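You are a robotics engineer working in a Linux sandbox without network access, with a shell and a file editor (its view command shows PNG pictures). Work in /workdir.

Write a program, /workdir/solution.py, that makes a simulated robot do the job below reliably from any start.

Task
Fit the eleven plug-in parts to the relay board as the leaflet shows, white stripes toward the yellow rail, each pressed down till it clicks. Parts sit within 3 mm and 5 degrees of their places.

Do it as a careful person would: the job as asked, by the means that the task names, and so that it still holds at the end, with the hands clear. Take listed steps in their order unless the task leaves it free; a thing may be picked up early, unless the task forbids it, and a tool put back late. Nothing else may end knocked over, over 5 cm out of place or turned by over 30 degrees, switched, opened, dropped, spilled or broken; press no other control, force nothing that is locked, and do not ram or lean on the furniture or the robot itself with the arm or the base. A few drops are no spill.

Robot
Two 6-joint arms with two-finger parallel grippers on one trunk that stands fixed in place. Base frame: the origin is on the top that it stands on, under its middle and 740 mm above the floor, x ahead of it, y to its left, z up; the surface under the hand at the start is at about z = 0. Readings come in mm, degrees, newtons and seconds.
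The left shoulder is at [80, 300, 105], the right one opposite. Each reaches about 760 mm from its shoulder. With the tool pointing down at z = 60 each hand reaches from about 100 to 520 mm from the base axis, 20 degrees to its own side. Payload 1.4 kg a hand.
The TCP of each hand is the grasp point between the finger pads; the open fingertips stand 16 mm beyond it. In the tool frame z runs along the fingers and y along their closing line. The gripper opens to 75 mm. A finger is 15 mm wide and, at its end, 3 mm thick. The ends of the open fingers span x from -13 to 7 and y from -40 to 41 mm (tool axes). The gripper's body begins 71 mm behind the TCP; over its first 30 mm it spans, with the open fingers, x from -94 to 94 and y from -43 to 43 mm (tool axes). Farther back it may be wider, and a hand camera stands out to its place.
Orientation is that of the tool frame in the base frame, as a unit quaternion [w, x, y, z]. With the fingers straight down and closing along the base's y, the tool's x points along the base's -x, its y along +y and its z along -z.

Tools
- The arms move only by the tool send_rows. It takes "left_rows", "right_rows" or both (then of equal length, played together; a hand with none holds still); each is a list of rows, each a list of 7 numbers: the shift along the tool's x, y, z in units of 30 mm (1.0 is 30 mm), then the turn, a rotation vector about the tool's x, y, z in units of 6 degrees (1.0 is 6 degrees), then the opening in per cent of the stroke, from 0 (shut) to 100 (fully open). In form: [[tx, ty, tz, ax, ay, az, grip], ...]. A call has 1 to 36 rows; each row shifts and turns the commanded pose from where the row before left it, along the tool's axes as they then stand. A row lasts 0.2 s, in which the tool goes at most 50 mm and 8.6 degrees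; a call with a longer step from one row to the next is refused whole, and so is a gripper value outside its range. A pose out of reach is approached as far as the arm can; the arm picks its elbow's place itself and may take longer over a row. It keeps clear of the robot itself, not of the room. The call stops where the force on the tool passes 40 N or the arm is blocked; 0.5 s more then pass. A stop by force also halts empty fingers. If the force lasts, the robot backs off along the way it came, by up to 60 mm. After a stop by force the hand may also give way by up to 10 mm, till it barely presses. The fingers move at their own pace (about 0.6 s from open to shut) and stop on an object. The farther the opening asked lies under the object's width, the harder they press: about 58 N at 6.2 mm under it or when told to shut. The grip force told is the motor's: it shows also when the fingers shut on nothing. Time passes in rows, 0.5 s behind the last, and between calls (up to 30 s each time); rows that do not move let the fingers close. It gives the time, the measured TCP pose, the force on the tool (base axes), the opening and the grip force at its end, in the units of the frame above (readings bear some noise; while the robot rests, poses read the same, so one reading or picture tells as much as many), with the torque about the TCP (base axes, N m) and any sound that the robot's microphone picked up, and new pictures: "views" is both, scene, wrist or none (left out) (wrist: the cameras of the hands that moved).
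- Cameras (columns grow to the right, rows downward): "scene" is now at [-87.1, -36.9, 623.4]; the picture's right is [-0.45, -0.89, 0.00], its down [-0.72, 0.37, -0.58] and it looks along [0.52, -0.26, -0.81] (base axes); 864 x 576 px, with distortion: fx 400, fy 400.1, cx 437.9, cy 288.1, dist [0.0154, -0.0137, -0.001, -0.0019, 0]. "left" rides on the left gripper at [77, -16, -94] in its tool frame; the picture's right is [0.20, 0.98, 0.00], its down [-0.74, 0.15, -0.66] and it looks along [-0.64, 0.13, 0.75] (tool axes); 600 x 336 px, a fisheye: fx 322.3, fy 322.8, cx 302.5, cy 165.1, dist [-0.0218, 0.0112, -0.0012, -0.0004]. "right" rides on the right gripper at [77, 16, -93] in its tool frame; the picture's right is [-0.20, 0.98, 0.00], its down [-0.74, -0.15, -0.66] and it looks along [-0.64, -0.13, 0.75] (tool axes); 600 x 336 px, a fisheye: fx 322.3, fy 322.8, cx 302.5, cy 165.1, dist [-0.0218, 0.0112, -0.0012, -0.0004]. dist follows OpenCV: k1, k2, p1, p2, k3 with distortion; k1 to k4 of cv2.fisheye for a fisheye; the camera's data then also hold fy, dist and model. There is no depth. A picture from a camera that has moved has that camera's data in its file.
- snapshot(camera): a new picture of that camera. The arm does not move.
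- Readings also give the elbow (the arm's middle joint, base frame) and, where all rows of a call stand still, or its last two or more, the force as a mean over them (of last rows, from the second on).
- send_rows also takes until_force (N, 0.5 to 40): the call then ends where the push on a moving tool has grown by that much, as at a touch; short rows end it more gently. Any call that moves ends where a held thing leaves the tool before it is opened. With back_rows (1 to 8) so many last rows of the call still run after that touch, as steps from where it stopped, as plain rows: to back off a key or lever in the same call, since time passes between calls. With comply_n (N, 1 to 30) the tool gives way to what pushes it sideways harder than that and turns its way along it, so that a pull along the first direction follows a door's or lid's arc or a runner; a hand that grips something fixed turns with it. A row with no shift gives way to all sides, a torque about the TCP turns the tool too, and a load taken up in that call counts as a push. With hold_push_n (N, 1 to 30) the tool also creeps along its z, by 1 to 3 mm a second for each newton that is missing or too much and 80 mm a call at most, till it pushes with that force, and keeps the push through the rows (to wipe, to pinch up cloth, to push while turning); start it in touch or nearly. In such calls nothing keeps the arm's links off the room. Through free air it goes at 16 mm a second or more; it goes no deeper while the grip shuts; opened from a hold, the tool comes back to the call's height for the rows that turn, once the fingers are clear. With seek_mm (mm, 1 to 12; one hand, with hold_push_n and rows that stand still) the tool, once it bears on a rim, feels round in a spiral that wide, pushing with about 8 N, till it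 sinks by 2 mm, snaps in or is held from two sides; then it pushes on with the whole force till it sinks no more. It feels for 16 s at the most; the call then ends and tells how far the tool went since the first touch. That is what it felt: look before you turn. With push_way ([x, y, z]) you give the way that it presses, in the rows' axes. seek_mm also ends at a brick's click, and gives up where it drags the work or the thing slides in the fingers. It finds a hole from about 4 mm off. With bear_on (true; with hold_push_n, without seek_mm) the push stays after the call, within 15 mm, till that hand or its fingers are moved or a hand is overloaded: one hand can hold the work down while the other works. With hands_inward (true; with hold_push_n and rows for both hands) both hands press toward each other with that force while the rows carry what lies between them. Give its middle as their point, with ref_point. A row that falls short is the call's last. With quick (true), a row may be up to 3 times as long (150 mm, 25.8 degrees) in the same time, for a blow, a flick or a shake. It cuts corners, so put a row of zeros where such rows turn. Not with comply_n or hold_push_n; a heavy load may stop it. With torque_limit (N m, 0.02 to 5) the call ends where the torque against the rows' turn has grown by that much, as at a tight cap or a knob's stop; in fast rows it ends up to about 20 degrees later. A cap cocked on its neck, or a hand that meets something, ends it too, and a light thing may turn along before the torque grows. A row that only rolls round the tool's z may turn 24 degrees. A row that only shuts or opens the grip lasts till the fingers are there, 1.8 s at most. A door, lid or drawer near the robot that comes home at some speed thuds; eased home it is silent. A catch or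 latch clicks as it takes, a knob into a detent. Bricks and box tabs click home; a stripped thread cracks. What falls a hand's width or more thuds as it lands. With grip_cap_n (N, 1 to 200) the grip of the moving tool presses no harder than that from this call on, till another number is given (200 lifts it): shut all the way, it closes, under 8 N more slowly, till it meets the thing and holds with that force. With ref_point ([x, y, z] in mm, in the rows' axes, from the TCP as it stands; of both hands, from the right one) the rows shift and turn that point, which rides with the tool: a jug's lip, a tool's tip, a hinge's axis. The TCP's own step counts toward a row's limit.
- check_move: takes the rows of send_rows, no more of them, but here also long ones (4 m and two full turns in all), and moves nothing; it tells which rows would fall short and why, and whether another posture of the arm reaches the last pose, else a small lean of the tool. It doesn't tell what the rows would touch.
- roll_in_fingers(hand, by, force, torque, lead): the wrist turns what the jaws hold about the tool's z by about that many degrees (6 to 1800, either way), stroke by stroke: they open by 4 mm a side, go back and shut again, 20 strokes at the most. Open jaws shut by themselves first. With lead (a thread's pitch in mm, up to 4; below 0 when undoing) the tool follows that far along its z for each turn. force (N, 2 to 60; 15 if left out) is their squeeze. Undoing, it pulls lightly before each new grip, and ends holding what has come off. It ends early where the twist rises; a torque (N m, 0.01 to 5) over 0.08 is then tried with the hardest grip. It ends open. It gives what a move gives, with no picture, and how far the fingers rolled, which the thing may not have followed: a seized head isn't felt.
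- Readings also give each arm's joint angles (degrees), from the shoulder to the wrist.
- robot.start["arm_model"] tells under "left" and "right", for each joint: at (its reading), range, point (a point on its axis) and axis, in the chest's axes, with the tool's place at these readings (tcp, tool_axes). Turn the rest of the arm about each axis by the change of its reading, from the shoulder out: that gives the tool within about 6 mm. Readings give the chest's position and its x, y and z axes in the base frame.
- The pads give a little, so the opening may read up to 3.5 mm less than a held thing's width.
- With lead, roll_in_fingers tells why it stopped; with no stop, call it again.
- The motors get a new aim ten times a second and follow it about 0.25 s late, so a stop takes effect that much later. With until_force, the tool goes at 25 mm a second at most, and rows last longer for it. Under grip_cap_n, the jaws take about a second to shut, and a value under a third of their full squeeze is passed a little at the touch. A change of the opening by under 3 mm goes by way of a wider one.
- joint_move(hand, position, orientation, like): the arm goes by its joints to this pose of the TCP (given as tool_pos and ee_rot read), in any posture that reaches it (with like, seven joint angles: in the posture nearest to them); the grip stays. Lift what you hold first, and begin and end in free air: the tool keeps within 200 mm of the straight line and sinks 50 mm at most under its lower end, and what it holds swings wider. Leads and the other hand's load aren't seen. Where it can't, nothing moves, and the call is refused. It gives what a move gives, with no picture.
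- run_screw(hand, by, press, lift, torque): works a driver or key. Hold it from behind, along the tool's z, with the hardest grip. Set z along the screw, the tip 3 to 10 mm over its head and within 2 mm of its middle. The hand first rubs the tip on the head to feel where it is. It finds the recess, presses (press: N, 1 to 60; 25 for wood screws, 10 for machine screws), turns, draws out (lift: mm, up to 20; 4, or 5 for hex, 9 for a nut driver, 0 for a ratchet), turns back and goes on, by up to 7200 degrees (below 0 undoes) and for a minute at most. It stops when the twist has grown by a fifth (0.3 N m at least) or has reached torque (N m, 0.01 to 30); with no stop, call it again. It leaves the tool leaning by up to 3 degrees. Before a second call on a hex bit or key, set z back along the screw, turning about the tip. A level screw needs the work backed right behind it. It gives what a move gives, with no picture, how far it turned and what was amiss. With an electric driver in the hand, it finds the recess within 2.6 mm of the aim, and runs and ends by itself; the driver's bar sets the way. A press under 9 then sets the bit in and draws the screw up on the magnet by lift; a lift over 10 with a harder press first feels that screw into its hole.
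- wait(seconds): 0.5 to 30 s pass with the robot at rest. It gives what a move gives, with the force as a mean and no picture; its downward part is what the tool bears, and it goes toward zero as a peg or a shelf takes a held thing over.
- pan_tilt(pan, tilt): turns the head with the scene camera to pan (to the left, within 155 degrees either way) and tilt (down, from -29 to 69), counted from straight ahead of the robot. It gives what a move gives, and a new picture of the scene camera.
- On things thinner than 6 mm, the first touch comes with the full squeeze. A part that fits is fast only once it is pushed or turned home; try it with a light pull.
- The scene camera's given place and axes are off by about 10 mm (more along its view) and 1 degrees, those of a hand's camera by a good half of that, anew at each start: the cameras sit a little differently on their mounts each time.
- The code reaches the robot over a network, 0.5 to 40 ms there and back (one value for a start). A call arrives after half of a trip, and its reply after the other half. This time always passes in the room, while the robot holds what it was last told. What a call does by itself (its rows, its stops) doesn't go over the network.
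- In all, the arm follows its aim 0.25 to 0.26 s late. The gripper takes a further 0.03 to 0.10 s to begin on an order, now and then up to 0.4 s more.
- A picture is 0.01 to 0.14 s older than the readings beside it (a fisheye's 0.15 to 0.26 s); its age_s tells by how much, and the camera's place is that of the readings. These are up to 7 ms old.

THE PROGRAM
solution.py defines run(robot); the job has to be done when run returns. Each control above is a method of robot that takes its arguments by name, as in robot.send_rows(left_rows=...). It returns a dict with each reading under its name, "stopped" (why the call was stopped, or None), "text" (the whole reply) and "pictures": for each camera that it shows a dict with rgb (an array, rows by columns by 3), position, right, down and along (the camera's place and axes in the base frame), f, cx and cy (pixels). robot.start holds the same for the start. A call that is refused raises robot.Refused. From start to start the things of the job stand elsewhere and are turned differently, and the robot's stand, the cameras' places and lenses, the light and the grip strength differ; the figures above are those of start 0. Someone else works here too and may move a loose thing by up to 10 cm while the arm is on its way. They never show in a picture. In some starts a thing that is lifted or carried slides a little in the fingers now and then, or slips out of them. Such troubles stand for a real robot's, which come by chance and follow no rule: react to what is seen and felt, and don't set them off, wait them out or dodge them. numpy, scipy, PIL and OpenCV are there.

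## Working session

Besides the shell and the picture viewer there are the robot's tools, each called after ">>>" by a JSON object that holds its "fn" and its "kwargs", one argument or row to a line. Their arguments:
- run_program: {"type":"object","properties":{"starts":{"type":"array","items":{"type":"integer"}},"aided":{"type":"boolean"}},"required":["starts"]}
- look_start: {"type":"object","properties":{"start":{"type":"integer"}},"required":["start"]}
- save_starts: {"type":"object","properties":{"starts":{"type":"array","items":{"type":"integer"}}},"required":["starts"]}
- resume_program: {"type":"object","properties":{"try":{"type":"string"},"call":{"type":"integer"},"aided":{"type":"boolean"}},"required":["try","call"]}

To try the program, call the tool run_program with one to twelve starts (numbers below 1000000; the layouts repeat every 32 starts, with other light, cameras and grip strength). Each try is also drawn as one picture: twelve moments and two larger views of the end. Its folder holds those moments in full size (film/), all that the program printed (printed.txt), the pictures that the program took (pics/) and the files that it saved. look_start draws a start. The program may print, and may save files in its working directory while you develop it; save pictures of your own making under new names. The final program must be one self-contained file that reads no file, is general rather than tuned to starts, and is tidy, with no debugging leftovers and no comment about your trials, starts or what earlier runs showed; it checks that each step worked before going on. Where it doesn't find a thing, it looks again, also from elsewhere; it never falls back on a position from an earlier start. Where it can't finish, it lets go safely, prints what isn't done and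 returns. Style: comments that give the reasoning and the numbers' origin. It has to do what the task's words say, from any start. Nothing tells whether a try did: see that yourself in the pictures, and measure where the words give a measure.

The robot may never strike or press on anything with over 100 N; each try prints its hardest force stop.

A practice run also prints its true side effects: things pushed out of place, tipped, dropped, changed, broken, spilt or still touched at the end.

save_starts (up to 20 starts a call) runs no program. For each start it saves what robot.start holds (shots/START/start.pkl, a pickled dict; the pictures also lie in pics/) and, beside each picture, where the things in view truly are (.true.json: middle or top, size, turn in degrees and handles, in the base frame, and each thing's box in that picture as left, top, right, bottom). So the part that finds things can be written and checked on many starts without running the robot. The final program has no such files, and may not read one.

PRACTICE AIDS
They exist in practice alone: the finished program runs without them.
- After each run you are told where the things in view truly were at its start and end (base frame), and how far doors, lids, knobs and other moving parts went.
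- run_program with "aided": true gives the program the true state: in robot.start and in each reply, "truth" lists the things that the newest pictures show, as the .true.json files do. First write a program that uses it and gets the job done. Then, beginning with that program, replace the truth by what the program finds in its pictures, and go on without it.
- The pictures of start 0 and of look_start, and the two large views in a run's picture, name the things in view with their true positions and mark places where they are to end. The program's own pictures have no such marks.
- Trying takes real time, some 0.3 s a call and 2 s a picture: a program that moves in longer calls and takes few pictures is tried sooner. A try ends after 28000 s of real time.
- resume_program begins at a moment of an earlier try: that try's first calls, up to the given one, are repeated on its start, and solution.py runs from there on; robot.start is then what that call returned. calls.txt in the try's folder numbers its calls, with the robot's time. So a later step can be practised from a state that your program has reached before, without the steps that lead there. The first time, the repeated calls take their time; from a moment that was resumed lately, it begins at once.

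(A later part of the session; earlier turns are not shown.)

>>> {"fn": "run_program", "kwargs": {
  "starts": [4,5,1],
  "aided": true
}}

```text
start 4: the program ran to its end; ended at 239 s after 146 calls; force stops 5, the hardest at 40 N; side effects: none; picture: runs/017_start4/film.png
truly, at the start (base frame, mm): blue relay middle [19.0, -130.0, 19.0], turned -123.0 degrees; orange relay middle [191.0, -236.0, 19.0], turned -60.0 degrees; orange relay middle [7.0, 87.0, 19.0], turned 70.0 degrees; blue relay middle [291.0, -256.0, 19.0], turned -81.0 degrees; red fuse middle [292.0, 24.0, 5.0], turned 90.0 degrees; yellow fuse middle [430.0, -465.0, 5.0], turned -35.0 degrees; processor module middle [565.0, -248.0, 13.0], turned 119.0 degrees; plug-in buzzer middle [171.0, -128.0, 11.0], turned 92.0 degrees; three-way terminal block middle [682.0, -513.0, 13.0], turned -107.0 degrees; six-way terminal block middle [636.0, -257.0, 13.0], turned 122.0 degrees; four-way terminal block middle [334.0, 148.0, 13.0], turned 35.0 degrees; kitting block middle [562.0, -385.0, 6.0], turned -45.0 degrees; kitting block middle [180.0, -4.0, 6.0], turned -45.0 degrees; leaflet middle [642.0, -68.0, 133.0], turned -43.0 degrees
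truly, at the end (base frame, mm): orange relay middle [191.0, -236.0, 19.0], turned -60.0 degrees; blue relay middle [291.0, -256.0, 19.0], turned -81.0 degrees; red fuse middle [292.0, 24.0, 5.0], turned 90.0 degrees; yellow fuse middle [430.0, -465.0, 5.0], turned -35.0 degrees; processor module middle [565.0, -248.0, 13.0], turned 119.0 degrees; plug-in buzzer middle [171.0, -128.0, 11.0], turned 92.0 degrees; three-way terminal block middle [682.0, -513.0, 13.0], turned -107.0 degrees; six-way terminal block middle [636.0, -257.0, 13.0], turned 122.0 degrees; four-way terminal block middle [334.0, 148.0, 13.0], turned 35.0 degrees; kitting block middle [562.0, -385.0, 6.0], turned -45.0 degrees; kitting block middle [180.0, -4.0, 6.0], turned -45.0 degrees

start 5: the program ran to its end; ended at 110 s after 687 calls; force stops 0; side effects: none; picture: runs/017_start5/film.png
truly, at the start (base frame, mm): blue relay middle [328.0, 246.0, 19.0], turned -19.0 degrees; orange relay middle [150.0, 190.0, 19.0], turned -52.0 degrees; orange relay middle [482.0, 157.0, 19.0], turned 132.0 degrees; blue relay middle [223.0, -531.0, 11.0], turned 170.0 degrees; red fuse middle [399.0, 209.0, 5.0], turned -29.0 degrees; yellow fuse middle [424.0, -565.0, 5.0], turned 40.0 degrees; processor module middle [544.0, -484.0, 13.0], turned 2.0 degrees; plug-in buzzer middle [165.0, 27.0, 16.0], turned 24.0 degrees; three-way terminal block middle [457.0, -363.0, 13.0], turned 100.0 degrees; six-way terminal block middle [529.0, -386.0, 13.0], turned -5.0 degrees; four-way terminal block middle [449.0, -20.0, 13.0], turned -19.0 degrees; kitting block middle [316.0, -471.0, 6.0], turned -85.0 degrees; leaflet middle [597.0, -145.0, 133.0], turned -92.0 degrees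; kitting block middle [325.0, 70.0, 6.0], turned -90.0 degrees
truly, at the end (base frame, mm): blue relay middle [328.0, 246.0, 19.0], turned -19.0 degrees; orange relay middle [482.0, 157.0, 19.0], turned 132.0 degrees; red fuse middle [399.0, 209.0, 5.0], turned -29.0 degrees; yellow fuse middle [424.0, -565.0, 5.0], turned 40.0 degrees; processor module middle [544.0, -484.0, 13.0], turned 2.0 degrees; three-way terminal block middle [457.0, -363.0, 13.0], turned 100.0 degrees; six-way terminal block middle [529.0, -386.0, 13.0], turned -5.0 degrees; four-way terminal block middle [449.0, -20.0, 13.0], turned -19.0 degrees; kitting block middle [325.0, 70.0, 6.0], turned -90.0 degrees; kitting block middle [316.0, -471.0, 6.0], turned -85.0 degrees

start 1: the program ran to its end; ended at 97 s after 547 calls; force stops 0; side effects: none; picture: runs/017_start1/film.png
truly, at the start (base frame, mm): blue relay middle [306.0, -33.0, 15.0], turned -90.0 degrees; orange relay middle [557.0, 38.0, 19.0], turned -87.0 degrees; orange relay middle [379.0, 269.0, 19.0], turned -165.0 degrees; blue relay middle [438.0, -532.0, 19.0], turned 160.0 degrees; red fuse middle [201.0, 16.0, 5.0], turned -38.0 degrees; processor module middle [322.0, -368.0, 16.0], turned -99.0 degrees; plug-in buzzer middle [490.0, 46.0, 16.0], turned 131.0 degrees; three-way terminal block middle [459.0, -358.0, 13.0], turned 155.0 degrees; six-way terminal block middle [257.0, -568.0, 13.0], turned -31.0 degrees; four-way terminal block middle [500.0, 209.0, 13.0], turned -119.0 degrees; leaflet middle [591.0, -227.0, 133.0], turned -88.0 degrees; kitting block middle [325.0, -470.0, 6.0], turned -90.0 degrees; kitting block middle [325.0, 70.0, 6.0], turned -90.0 degrees
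truly, at the end (base frame, mm): blue relay middle [306.0, -33.0, 15.0], turned -90.0 degrees; orange relay middle [557.0, 38.0, 19.0], turned -87.0 degrees; orange relay middle [379.0, 269.0, 19.0], turned -165.0 degrees; processor module middle [322.0, -368.0, 16.0], turned -99.0 degrees; plug-in buzzer middle [490.0, 46.0, 16.0], turned 131.0 degrees; three-way terminal block middle [459.0, -358.0, 13.0], turned 155.0 degrees; six-way terminal block middle [257.0, -568.0, 13.0], turned -31.0 degrees; four-way terminal block middle [500.0, 209.0, 13.0], turned -119.0 degrees; leaflet middle [591.0, -227.0, 133.0], turned -88.0 degrees; kitting block middle [325.0, 70.0, 6.0], turned -90.0 degrees; kitting block middle [325.0, -470.0, 6.0], turned -90.0 degrees
```

```bash
cd /workdir; cat runs/017_start4/log.txt | cut -c1-230; tail -5 runs/017_start5/log.txt | cut -c1-200; tail -5 runs/017_start1/log.txt | cut -c1-200
```

```text
look round 6 ora(8,82) blu(28,-146) red(293,15) gre(334,141) ora(198,-244) pur(560,-256) gre(635,-265) yel(423,-469) blu(285,-266) blu(312,-271) 2 1
calibrated right 7 pic 13 [2. 6. 4. 4. 2. 7. 6.] [ 14.1 -12.1  -4.6  -0.1  -0.7   0.8] [-0.9  0.5 -0.1  3.6 -0.7  1.2]
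look round 16 ora(10,76) blu(29,-152) red(294,20) gre(336,146) ora(199,-239) pur(561,-250) gre(637,-260) yel(423,-465) blu(285,-261) blu(312,-266) 2 1
  approach 39 short 19.3 [-1.6  1.1 19.1]
touch 0 0 46 low -0.9 [ -5.1 -24.4  14.5   1.4] h 15.1 down in tool [ -0.8  -0.2 100. ] F [0.3, 0.4, 0.2] [0.01, 0.03, -0.02]
  approach 46 short 20.6 [-0.8  0.4 20.6]
touch 0 30 46 low 0.6 [  4.  -24.4  14.5   1.4] h 16.6 down in tool [49.9 -0.1 86.7] F [-0.2, 0.0, -0.6] [0.03, -0.01, 0.0]
  approach 53 short 21.4 [ 4.2 -0.6 21.4]
touch 0 45 46 low 1.6 [ 4.  24.4 14.5  1.4] h 15.9 down in tool [72.5  0.  68.9] F [-0.8, -0.8, 0.0] [0.03, 0.0, -0.01]
  approach 60 short 21.1 [ 1.  -1.8 21.5]
touch 0 45 75 low 1.3 [  4.  -39.   14.5   1.4] h 15.9 down in tool [70.5 -0.2 70.9] F [-0.8, 0.4, -0.3] [-0.05, -0.06, 0.0]
  approach 67 short 21.3 [ 0.4  0.5 21.4]
touch 0 45 25 low 1.3 [ 4.  13.9 14.5  1.4] h 15.9 down in tool [70.8  0.3 70.6] F [-0.1, -0.7, -2.2] [-0.03, -0.08, 0.02]
  approach 74 short 21.3 [ 0.7 -0.6 21.3]
touch 0 45 0 low 1.2 [ 4.  -1.4 14.5  1.4] h 15.7 down in tool [70.8 -0.2 70.7] F [0.5, 0.0, -0.4] [-0.01, -0.02, -0.02]
  approach 81 short 12.6 [ 0.8 -0.8 12.6]
touch 0 55 46 low -8.1 [  88.   18. -107.   19.] h 22.3 down in tool [82.2 -0.1 57. ] F [0.9, -0.3, 0.0] [0.02, 0.04, -0.01]
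  approach 88 short 13.4 [-0.6  1.9 13.4]
touch 0 65 46 low -6.4 [  88.   18. -107.   19.] h 47.0 down in tool [90.6  0.  42.4] F [1.3, -0.5, 1.0] [0.05, 0.09, -0.01]
skip 0 75
skip 0 75
  approach 95 short 21.0 [ 0.3 -0.2 21. ]
touch 0 37 46 low 1.0 [  4.  -24.4  14.5   1.4] h 16.4 down in tool [60.2 -0.1 79.9] F [-0.5, 0.8, 0.2] [0.0, 0.01, 0.04]
   ! 100 {'stopped': '6 (right hand): the force on the tool passed its limit at 40 N (the readings are'}
  approach 102 short 21.1 [ 4.7 -3.5 21.2]
touch 90 45 46 low 0.9 [ -5.1 -24.4  14.5   1.4] h 30.2 down in tool [ -0.2 -74.3  66.9] F [0.6, 0.1, -0.4] [0.01, 0.0, 0.01]
skip 90 60
skip 90 75
skip 90 75
skip 90 75
skip -90 60
skip -90 75
  approach 109 short 21.6 [ 1.6 -0.4 21.3]
touch 45 45 46 low 1.4 [  4.  -24.4  14.5   1.4] h 27.2 down in tool [ 50.4 -50.   70.4] F [0.7, 0.3, -0.1] [-0.04, 0.01, 0.03]
   ! 114 {'stopped': '5 (right hand): the force on the tool passed its limit at 40 N (the readings are'}
   ! 115 {'stopped': '3 (right hand): the force on the tool passed its limit at 40 N (the readings are'}
  approach 116 short 22.6 [ 5.6 -4.4 22.5]
touch 45 60 46 low 2.8 [  4.  -24.4  14.5   1.4] h 28.6 down in tool [ 63.9 -62.9  44.2] F [1.6, -1.3, 0.3] [0.01, 0.01, 0.03]
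  approach 123 short 21.6 [ 1.7  0.1 21.4]
touch -45 45 46 low 1.4 [ 4.  24.4 14.5  1.4] h 27.3 down in tool [50.1 50.2 70.5] F [0.7, -0.1, -0.9] [0.0, -0.01, -0.04]
   ! 129 {'stopped': '2 (right hand): the force on the tool passed its limit at 40 N (the readings are'}
  approach 130 short 18.4 [ 4.7 -0.4 18.3]
touch -45 60 46 low -5.7 [  88.   18. -107.   19.] h 28.8 down in tool [62.4 62.2 47.3] F [1.3, 0.0, 0.0] [-0.01, -0.01, 0.01]
skip 45 75
skip -45 75
   ! 135 {'stopped': '6 (right hand): the force on the tool passed its limit at 40 N (the readings are'}
  approach 137 short 21.7 [ 5.4 -3.4 21.7]
touch 22 50 20 low 1.9 [  4.  -11.4  14.5   1.4] h 18.7 down in tool [ 72.3 -29.7  62.4] F [0.2, 0.1, -1.5] [-0.04, -0.02, 0.01]
  approach 144 short 21.0 [ 4.1 -0.7 21. ]
touch -22 50 20 low -2.9 [  88.   18. -107.   19.] h 18.9 down in tool [72.6 29.4 62.1] F [0.6, 0.0, -0.6] [0.0, 0.02, 0.01]
skip 115 60
skip -115 60
skip 0 -35
skip 0 -45
look round 6 blu(251,-528) blu(366,243) ora(523,150) bla(195,24) red(424,196) ora(195,193) gre(477,-30) pur(566,-492) gre(558,-395) gre(485,-372) yel(453,-568) 2 1
calibrated right 7 pic 13 [ 1.  2.  1.  2.  2.  2. 10.] [28.1 -6.8 -2.3 -0.  -0.4 -0.9] [ 1.7 -0.1 -0.6 -1.4  2.2  4.2]
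look round 16 blu(254,-521) yel(449,-559) blu(366,247) ora(523,154) bla(196,28) red(424,200) ora(196,197) gre(471,-32) pur(563,-495) gre(554,-398) gre(482,-375) 2 1
look round 6 yel(170,-391) ora(393,269) bla(496,40) red(198,16) ora(558,33) gre(502,201) ora(592,32) pur(312,-365) gre(456,-360) blu(454,-555) blu(437,-526) 2 1
calibrated right 7 pic 13 [ 1.  2.  5.  7. 40.  2.  5.] [ 6.4  9.6 -7.2 -0.2 -1.  -0.2] [-0.8  0.1  0.   2.   0.7 -2.9]
look round 16 yel(172,-395) blu(433,-536) ora(393,266) red(199,13) ora(559,30) gre(502,198) ora(592,30) pur(316,-361) gre(457,-358) 2 1
```

```bash
cd /workdir; ls; wc -l src/*; ls dev runs | head -100
```

```text
dev
pics
runs
shots
solution.py
src
start0
tmp
   204 src/10_geometry.py
    71 src/20_models.py
   122 src/22_parts.py
   220 src/30_picture.py
   252 src/40_arm.py
   138 src/44_survey.py
   173 src/46_room.py
   133 src/50_find.py
   184 src/52_locate.py
    59 src/54_spot.py
   288 src/60_cell.py
   196 src/64_inventory.py
   118 src/70_grasp.py
    97 src/72_rough.py
    65 src/74_plan.py
   192 src/78_hands.py
   250 src/82_job.py
  2762 total
dev:
ba2.py
ba_board.py
ba_fing.py
ba_parts.py
base0.py
build.py
ds.py
dv.py
ed.py
eng0.py
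exp1.py
exp10.py
exp2.py
exp3.py
exp4.py
exp5.py
exp6.py
exp7.py
exp8.py
exp9.py
fake.py
kfit.py
lag.py
lib.py
mont.py
plans.py
rec.py
replay8.py
see.py
sfit.py
sights.py
smoke.py

runs:
002_start1
004_start0
005_start0
006_start0
007_start3
007_start7
008_start1
008_start18
008_start2
008_start21
008_start31
008_start6
009_start0
009_start7
009_start9
010_start7
010_start9
011_start0
011_start17
012_start0
013_start0
014_start18
014_start21
014_start29
014_start30
015_start1
015_start17
016_start0
016_start1
016_start2
016_start26
016_start4
016_start5
017_start1
017_start4
017_start5
```

```bash
cd /workdir; cat src/10_geometry.py src/40_arm.py
```

```text
import collections
import copy
import functools
import heapq
import itertools

import cv2
import numpy as np
from scipy.linalg import block_diag
from scipy.spatial import ConvexHull, KDTree
from scipy.spatial.transform import Rotation

UP = np.array([0.0, 0.0, 1.0])


# ------------------------------------------------------------------------------ poses
# Lengths are in mm. A pose is a 4 x 4 matrix; angles are in degrees unless said otherwise.

def turn(rotvec):
    """Rotation matrix of a rotation vector in radians."""
    return cv2.Rodrigues(np.asarray(rotvec, float))[0]


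def rotvec_of(rotation):
    return Rotation.from_matrix(rotation).as_rotvec()


def angle_of(rotation):
    return np.degrees(np.arccos(np.clip((np.trace(rotation[:3, :3]) - 1) / 2, -1, 1)))


def about_x(angle):
    return turn([np.radians(angle), 0, 0])


def about_y(angle):
    return turn([0, np.radians(angle), 0])


def about_z(angle):
    return turn([0, 0, np.radians(angle)])


def pose(rotation=np.eye(3), position=(0, 0, 0)):
    result = np.eye(4)
    result[:3, :3] = rotation
    result[:3, 3] = position
    return result


def inverse(frame):
    return pose(frame[:3, :3].T, -frame[:3, :3].T @ frame[:3, 3])


def apply(frame, points):
    return np.asarray(points, float) @ frame[:3, :3].T + frame[:3, 3]


def shifted(frame, shift):
    return pose(frame[:3, :3], frame[:3, 3] + shift)


def twisted(frame, twist, pivot):
    """The frame shifted by twist[:3] and turned about the pivot by twist[3:] (radians)."""
    rotation = turn(twist[3:])
    return pose(rotation, pivot - rotation @ pivot + twist[:3]) @ frame


def twist_between(start, end, pivot):
    """The twist for which twisted(start, twist, pivot) is end."""
    motion = end @ inverse(start)
    return np.r_[apply(motion, pivot) - pivot, rotvec_of(motion[:3, :3])]


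def unit(vectors):
    vectors = np.asarray(vectors, float)
    return vectors / (np.linalg.norm(vectors, axis=-1, keepdims=True) + 1e-12)


def heading_of(vector):
    return np.degrees(np.arctan2(vector[1], vector[0]))


def wrapped(angle):
    return (angle + 180) % 360 - 180


def stiffness(shift, angle):
    """Information matrix of a twist, from its standard deviations in mm and degrees."""
    return np.diag(np.r_[np.ones(3) * shift, np.radians(np.ones(3) * angle)] ** -2.0)


# ----------------------------------------------------------------------------- shapes
# Colours of surfaces that face up, in pictures balanced so that the bench has BENCH_COLOUR.

BENCH_COLOUR = np.array([116.0, 134.0, 142.0])
MATERIALS = dict(
    bench=BENCH_COLOUR, pcb=(32, 100, 55), rail=(210, 170, 45), steel=(155, 152, 140),
    black=(40, 38, 38), beige=(195, 170, 140), header=(48, 118, 60), hole=(15, 15, 15),
    white=(220, 214, 200), orange=(220, 122, 45), blue=(80, 148, 208), red=(200, 42, 36),
    yellow=(220, 180, 32), purple=(110, 52, 135), green=(60, 148, 82), finger=(54, 53, 52),
    pink=(210, 148, 148), metal=(150, 148, 140), paper=(215, 210, 198), pins=(120, 125, 110))
MATERIAL = {name: index for index, name in enumerate(MATERIALS)}
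COLOURS = np.array(list(MATERIALS.values()), float)


def box(material, xs, ys, zs):
    return material, np.array(list(itertools.product(xs, ys, zs)), float)


def span(middle, half):
    return middle - half, middle + half


def cylinder(material, x, y, radius, zs, sides=12):
    angles = (np.arange(sides) + 0.5) * 2 * np.pi / sides
    return material, np.array([[x + radius * np.cos(a), y + radius * np.sin(a), z]
                               for a in angles for z in zs])


class Shape:
    """A union of convex solids, each given as (material, corner points)."""

    def __init__(self, solids, spacing=2.0):
        self.solids = solids
        self.corners = np.vstack([points for _, points in solids])
        planes, lines, count = [], [], 0
        for _, points in solids:
            facets = ConvexHull(points).equations
            repeated = np.tril(np.abs(facets[:, None] - facets).max(2) < 1e-4, -1).any(1)
            planes.append(facets[~repeated])
            touches = (np.abs(points @ planes[-1][:, :3].T + planes[-1][:, 3]) < 1e-4) * 1
            lines.append(count + np.argwhere(np.tril(touches @ touches.T >= 2, -1)))
            count += len(points)
        sizes = [len(faces) for faces in planes]
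        self.planes = np.vstack(planes)
        self.first = np.cumsum([0] + sizes[:-1])
        self.faces = self.first[:, None] + np.minimum(np.arange(max(sizes)),
                                                      np.array(sizes)[:, None] - 1)
        self.material = np.repeat([MATERIAL[name] for name, _ in solids], sizes)
        self.middles = np.array([(p.max(0) + p.min(0)) / 2 for _, p in solids])
        self.radii = np.array([np.linalg.norm(p - middle, axis=1).max() + 0.1
                               for (_, p), middle in zip(solids, self.middles)])
        self.low, self.high = self.corners.min(0), self.corners.max(0)
        self.middle = (self.low + self.high) / 2
        self.hull = self.corners[ConvexHull(self.corners).vertices]
        self._sample_edges(np.vstack(lines), spacing)

    def _sample_edges(self, lines, spacing):
        """Points along the edges; long edges get them up to three times as far apart."""
        lengths = np.linalg.norm(self.corners[lines[:, 1]] - self.corners[lines[:, 0]], axis=1)
        counts = (lengths / np.clip(lengths / 25, spacing, 3 * spacing)).astype(int)
        counts = np.where(lengths < 1.2, 0, np.maximum(counts, 1))
        ends = np.repeat(lines, counts, axis=0)
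        share = np.concatenate([(np.arange(n) + 0.5) / max(n, 1) for n in counts])[:, None]
        points = self.corners[ends[:, 0]] * (1 - share) + self.corners[ends[:, 1]] * share
        outside = self.distance(points) > -1e-3
        self.edge_ends, self.edge_share = ends[outside], share[outside]
        self.edge_points = points[outside]
        self.edge_ways = unit(self.corners[ends[:, 1]] - self.corners[ends[:, 0]])[outside]

    def distance(self, points):
        """Distance of points from the shape (a lower bound); negative inside."""
        heights = self.planes[:, :3] @ points.T + self.planes[:, 3:]
        return heights[self.faces].max(1).min(0)

    def cast(self, origin, rays):
        """Depth and face of the first hit of each ray; inf and -1 where it misses."""
        depth, face = np.full(len(rays), np.inf), np.full(len(rays), -1)
        toward = self.middles - origin
        ray, solid = np.nonzero(np.maximum(rays @ toward.T, 0) ** 2
                                > (toward ** 2).sum(1) - self.radii ** 2)
        if len(ray):
            heights = self.planes[:, :3] @ origin + self.planes[:, 3]
            planes = self.faces[solid]
            slope = np.einsum("ijk,ik->ij", self.planes[planes, :3], rays[ray]) + 1e-12
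            reach = -heights[planes] / slope
            entries = np.where(slope < 0, reach, -np.inf)
            entry = entries.max(1)
            hits = np.flatnonzero((entry > 0) & (entry < np.where(slope > 0, reach, np.inf).min(1)))
            hits = hits[np.argsort(-entry[hits])]
            depth[ray[hits]] = entry[hits]
            face[ray[hits]] = planes[hits, entries[hits].argmax(1)]
        return depth, face


def cast(bodies, origin, rays):
    """Depth, body index, material and normal of what the rays meet among (shape, pose) pairs."""
    depth, body = np.full(len(rays), 1e5), np.full(len(rays), -1)
    material, normal = np.full(len(rays), MATERIAL["bench"]), np.tile(UP, (len(rays), 1))
    for index, (shape, frame) in enumerate(bodies):
        rotation = frame[:3, :3]
        reach, face = shape.cast((origin - frame[:3, 3]) @ rotation, rays @ rotation)
        nearer = np.flatnonzero(reach < depth)
        depth[nearer], body[nearer] = reach[nearer], index
        material[nearer] = shape.material[face[nearer]]
        normal[nearer] = shape.planes[face[nearer], :3] @ rotation.T
    return depth, body, material, normal


def shaded(material, normal):
    """Expected colour: the light comes from above, upright faces get about 0.62 of it."""
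    return COLOURS[material] * (0.62 + 0.38 * np.clip(normal[:, 2:], -0.3, 1))


# ---------------------------------------------------------------------------- the arms
# A posture is six angles: heading, shoulder, elbow, wrist pitch, wrist yaw (0 is straight)
# and roll. The lengths are those of robot.start["arm_model"], the same for both arms.

BASES = {"left": np.array([60.0, 300.0, 0.0]), "right": np.array([60.0, -300.0, 0.0])}
SHOULDER_OUT, SHOULDER_UP = 20.4, 104.7
UPPER_ARM, FOREARM, CROOK, WRIST_LINK = 264.0, 251.9, 13.77, 73.65
WRIST_TO_TCP = np.array([44.0, 0.0, 166.4])
# The joints' ranges. The elbow keeps 15 degrees (4.5 mm of reach) from straight, where the
# force reckoned from the motors runs wild and would stop the arm.
JOINT_LOW = np.array([-148.0, -88.0, CROOK + 15, -88.0, -88.0, -118.0])
JOINT_HIGH = np.array([148.0, 118.0, 175.0, 88.0, 88.0, 118.0])
STROKE = 75.0
# The motors act as springs of this many N m per radian (measured against a seated part).
JOINT_SPRINGS = np.array([80, 80, 80, 10, 10, 10])
# How far a joint truly stands from its reading: an offset (degrees), a give under gravity
# (degrees per N m) and a play (degrees). These are measured values for this type of arm, and
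# their spreads; the offsets have to be found anew each time.
USUAL_ERRORS = np.array([[0] * 6, [0, 0.02, 0, 0.35, 0, 0], [-0.11, 0, 0, -0.04, -0.06, -0.08]])
ERROR_SPREADS = np.array([[2.5] * 6, [1e-3, 0.05, 0.1, 0.2, 0.25, 1e-3], [0.05] * 6])
# The hand cameras as drawn: place, and the picture's right and line of sight, in tool axes.
MOUNTS = {"left": ((77.45, -16.2, -93.8), (0.2026, 0.9793, -0.0004), (-0.6432, 0.1334, 0.754)),
          "right": ((77.42, 16.09, -93.74), (-0.2029, 0.9792, 0.0), (-0.643, -0.1332, 0.7542))}


def drawn_mount(hand):
    place, right, along = MOUNTS[hand]
    axes = np.array([right, np.cross(along, right), along]).T
    return pose(Rotation.from_matrix(axes).as_matrix(), place)


def arm_plane(heading):
    """Outward and leftward unit vectors for headings in radians, given as a column."""
    zero = np.zeros_like(heading)
    return (np.concatenate([np.cos(heading), np.sin(heading), zero], -1),
            np.concatenate([-np.sin(heading), np.cos(heading), zero], -1))


def chain(hand, postures):
    """Tool poses, a point on each joint's axis, and these axes, for any array of postures."""
    heading, shoulder, elbow, pitch, yaw, roll = np.moveaxis(np.radians(postures)[..., None], -2, 0)
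    out, left = arm_plane(heading)

    def way(lean):
        return out * np.sin(lean) + UP * np.cos(lean)

    lean = shoulder + elbow + pitch
    links = [BASES[hand] + 0 * out, SHOULDER_OUT * out + SHOULDER_UP * UP, UPPER_ARM * way(shoulder),
             FOREARM * way(shoulder + elbow - np.radians(CROOK)), WRIST_LINK * way(lean), 0 * out]
    joints = np.cumsum(np.stack(links, -2), -2)
    across, z = way(lean + np.pi / 2), way(lean) * np.cos(yaw) - left * np.sin(yaw)
    x = across * np.cos(roll) + np.cross(z, across) * np.sin(roll)
    tools = np.tile(np.eye(4), (*x.shape[:-1], 1, 1))
    tools[..., :3, :3] = np.stack([x, np.cross(z, x), z], -1)
    tools[..., :3, 3] = joints[..., 5, :] + tools[..., :3, :3] @ WRIST_TO_TCP
    return tools, joints, np.stack([UP + 0 * out, left, left, left, across, z], -2)


def solve_chain(hand, tools):
    """The postures that give these tool poses; out of reach the elbow comes out below its range."""
    x, z = tools[..., :3, 0], tools[..., :3, 2]
    wrist = tools[..., :3, 3] - tools[..., :3, :3] @ WRIST_TO_TCP - BASES[hand]
    heading = np.arctan2(wrist[..., 1], wrist[..., 0])
    out, left = arm_plane(heading[..., None])
    yaw = np.arcsin(np.clip(-(z * left).sum(-1), -1, 1))
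    lean = np.arctan2((z * out).sum(-1), z[..., 2]) % (2 * np.pi)
    across = out * np.cos(lean)[..., None] - UP * np.sin(lean)[..., None]
    roll = np.arctan2((x * np.cross(z, across)).sum(-1), (x * across).sum(-1))
    far = (wrist * out).sum(-1) - SHOULDER_OUT - WRIST_LINK * np.sin(lean)
    high = wrist[..., 2] - SHOULDER_UP - WRIST_LINK * np.cos(lean)
    cosine = (far ** 2 + high ** 2 - UPPER_ARM ** 2 - FOREARM ** 2) / (2 * UPPER_ARM * FOREARM)
    bend = np.arccos(np.clip(cosine, -1, 1))
    shoulder = np.arctan2(far, high) - np.arctan2(FOREARM * np.sin(bend),
                                                  UPPER_ARM + FOREARM * np.cos(bend))
    elbow = bend + np.radians(CROOK) - np.maximum(cosine - 1, 0)
    return np.degrees(np.stack([heading, shoulder, elbow, lean - shoulder - elbow, yaw, roll], -1))


def gravity_torques(hand, postures):
    """Rough joint torques in N m, from masses of 1.3, 1, 0.5 and 0.9 kg along the arm."""
    tools, joints, axes = chain(hand, postures)
    gripper = joints[..., 5, :] + 56 * tools[..., :3, 2]
    torques = np.zeros(np.shape(postures))
    for place, mass, carried_by in ((joints[..., 2, :], 1.3, 2), (joints[..., 3, :], 1.0, 3),
                                    (joints[..., 4, :], 0.5, 4), (gripper, 0.9, 6)):
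        moments = np.cross(place[..., None, :] - joints, -0.00981 * mass * UP)
        torques[..., :carried_by] += (moments * axes).sum(-1)[..., :carried_by]
    return torques


class Arm:
    """One arm. Its methods take and give true poses over a level bench: the readings corrected
    by `errors`, and by `stand`, which is how the robot stands against the bench."""

    ROW_SHIFT, ROW_TURN = 40.0, 7.5     # under the 50 mm and 8.6 degrees that a row may have

    def __init__(self, robot, hand):
        self.robot, self.hand = robot, hand
        self.errors, self.stand = USUAL_ERRORS, np.eye(4)
        self.play, self.read, self.strained = np.zeros(6), None, None
        self.take(robot.start)
        # The rows move the commanded pose, which the soft arm only follows.
        self.aim = self.reading
        self.opening, self.parked, self.load, self.sounds = STROKE, False, None, ""

    def take(self, reply):
        """Note a reply's readings. The TCP is told more finely than the angles, so it trims them."""
        mirror = -1 if self.hand == "left" else 1
        read = np.delete(reply[self.hand + "_joint angles"], 2) - [0, 0, 0, 0, 90, 0]
        read *= [mirror, 1, 1, 1, mirror, mirror]
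        tool, joints, axes = chain(self.hand, read)
        levers = np.radians(np.cross(axes, tool[:3, 3] - joints)).T
        miss = reply[self.hand + "_tool_pos"] - tool[:3, 3]
        read += levers.T @ np.linalg.solve(levers @ levers.T + 4 * np.eye(3), miss)
        if self.read is not None:
            self.play = np.clip(self.play + (read - self.read) / 0.15, -1, 1)
        self.read, self.reading, self.reply = read, chain(self.hand, read)[0], reply
        self.width = reply[self.hand + "_width"]
        self.force = np.array(reply[self.hand + "_ft_force"])

    def causes(self, read):
        """What each row of `errors` is multiplied by at these readings."""
        ones = np.ones(np.shape(read))
        return np.stack([ones, gravity_torques(self.hand, read), ones * self.play], -2)

    def chain(self, postures):
        tools, joints, axes = chain(self.hand, postures)
        return self.stand @ tools, apply(self.stand, joints), axes @ self.stand[:3, :3].T

    def postures_for(self, tools):
        return solve_chain(self.hand, inverse(self.stand) @ tools)

    def readings_for(self, postures):
        rough = postures - self.errors[0]
        return postures - (self.errors * self.causes(rough)).sum(-2)

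    @property
    def base(self):
        return apply(self.stand, BASES[self.hand])

    @property
    def posture(self):
        return self.read + (self.errors * self.causes(self.read)).sum(0)

    @property
    def tool(self):
        return self.chain(self.posture)[0]

    def spare(self, postures):
        """Degrees that are left to the nearest end of a joint's range."""
        read = postures - self.errors[0]
        return np.minimum(read - JOINT_LOW, JOINT_HIGH - read).min(-1)

    def send(self, postures, opening=None, rest=0, anew=False, **options):
        """One row to each posture, then `rest` still rows. True if all of them were played. The
        command keeps its lead over the arm, unless it starts `anew` from where the arm is."""
        if self.strained is not None:
            self.relax()
        self.opening = self.opening if opening is None else float(np.clip(opening, 0, STROKE))
        return self.play_rows([self.posture, *postures], rest, anew, **options)

    def play_rows(self, postures, rest, anew=False, **options):
        tools = list(chain(self.hand, self.readings_for(np.array(postures)))[0])
        if anew:
            lead = twist_between(tools[0], self.aim, tools[0][:3, 3])
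            count = int(max(np.linalg.norm(lead[:3]) / self.ROW_SHIFT,
                            np.degrees(np.linalg.norm(lead[3:])) / self.ROW_TURN)) + 1
            tools[:0] = [twisted(tools[0], share * lead, tools[0][:3, 3])
                         for share in np.arange(count, 0, -1) / count]
        steps = [inverse(before) @ after for before, after in zip(tools, tools[1:])] + [np.eye(4)] * rest
        for first in range(0, len(steps), 36):
            rows = [[*step[:3, 3] / 30, *np.degrees(rotvec_of(step[:3, :3])) / 6, 100 * self.opening / STROKE]
                    for step in steps[first:first + 36]]
            self.take(self.robot.send_rows(**{self.hand + "_rows": np.array(rows).tolist()}, **options))
            self.sounds += " " + self.reply.get("heard", "")
            self.aim = functools.reduce(np.matmul, steps[first:first + 36], self.aim)
            if self.reply["stopped"] or any("out of reach" in key for key in self.reply):
                self.aim = self.reading
                return False
        return True

    def bear(self, tools, forces, point=(0, 0, 0), rest=1):
        """Press with these forces, a row or more each, at a point of the tool held in these poses:
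        each joint is sent past its place by as much as makes its spring give the torque."""
        postures = self.postures_for(np.array(tools))
        aims = postures + self.strain(postures, np.array(forces), point)
        aims = np.clip(aims, JOINT_LOW + self.errors[0], JOINT_HIGH + self.errors[0])
        stations = [self.posture if self.strained is None else self.strained, *aims]
        done = self.play_rows(stations[:1] + self.through(stations), rest)
        self.strained = aims[-1] if done else None
        return done

    def strain(self, postures, forces, point=(0, 0, 0)):
        """The degrees by which the joints' springs are wound up when they give these forces."""
        tools, joints, axes = self.chain(postures)
        levers = np.cross(axes, (tools @ [*point, 1])[..., None, :3] - joints) / 1000
        return np.degrees((levers * forces[..., None, :]).sum(-1) / JOINT_SPRINGS)

    def relax(self):
        """Take the command back to where the arm is, so that it presses no more."""
        self.strained = None
        self.play_rows([self.posture], 0, anew=True)

    def through(self, stations):
        return [posture for a, b in zip(stations, stations[1:])
                for posture in self.paced(lambda s, a=a, b=b: a + s * (b - a))]

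    def paced(self, path, longest=ROW_SHIFT):
        """The fewest postures along path(0..1) whose steps each fit into a row."""
        for count in itertools.count(1):
            postures = path(np.linspace(0, 1, count + 1)[:, None])
            tools = chain(self.hand, postures)[0]
            shifts = np.linalg.norm(np.diff(tools[:, :3, 3], axis=0), axis=1)
            cosines = ((tools[1:, :3, :3] * tools[:-1, :3, :3]).sum((1, 2)) - 1) / 2
            if shifts.max() <= longest and cosines.min() >= np.cos(np.radians(self.ROW_TURN)):
                return list(postures[1:])

    def swing(self, stations, **options):
        """Go by the joints through these postures."""
        arrived = self.send(self.through([self.posture, *stations]), anew=True, **options)
        # On average the arm ends at its command, which shows where that truly is.
        pivot = self.aim[:3, 3]
        self.aim = twisted(self.aim, 0.25 * twist_between(self.aim, self.reading, pivot), pivot)
        return arrived

    def come_to_rest(self):
        """A hand's picture is up to 0.26 s older than the readings, and a long swing sways on."""
        for _ in range(4):
            before = self.reading
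            self.take(self.robot.wait(seconds=0.5))
            if np.linalg.norm((self.reading - before)[:3, 3]) < 3:
                break

    def slide(self, target, longest=ROW_SHIFT, **options):
        """Go to a tool pose in a straight line."""
        start = self.tool
        twist = twist_between(start, target, start[:3, 3])

        def line(shares):
            tools = np.array([twisted(start, share * twist, start[:3, 3]) for share in shares])
            return self.postures_for(tools)

        return self.send(self.paced(line, longest), **options)

    def settle(self, target, within):
        """The soft joints stop a little short; add what is missing till it is small."""
        for _ in range(4):
            miss = twist_between(self.tool, target, target[:3, 3])
            if np.linalg.norm(miss * [1, 1, 1, 50, 50, 50]) < within:
                break
            self.slide(target, rest=1)
```

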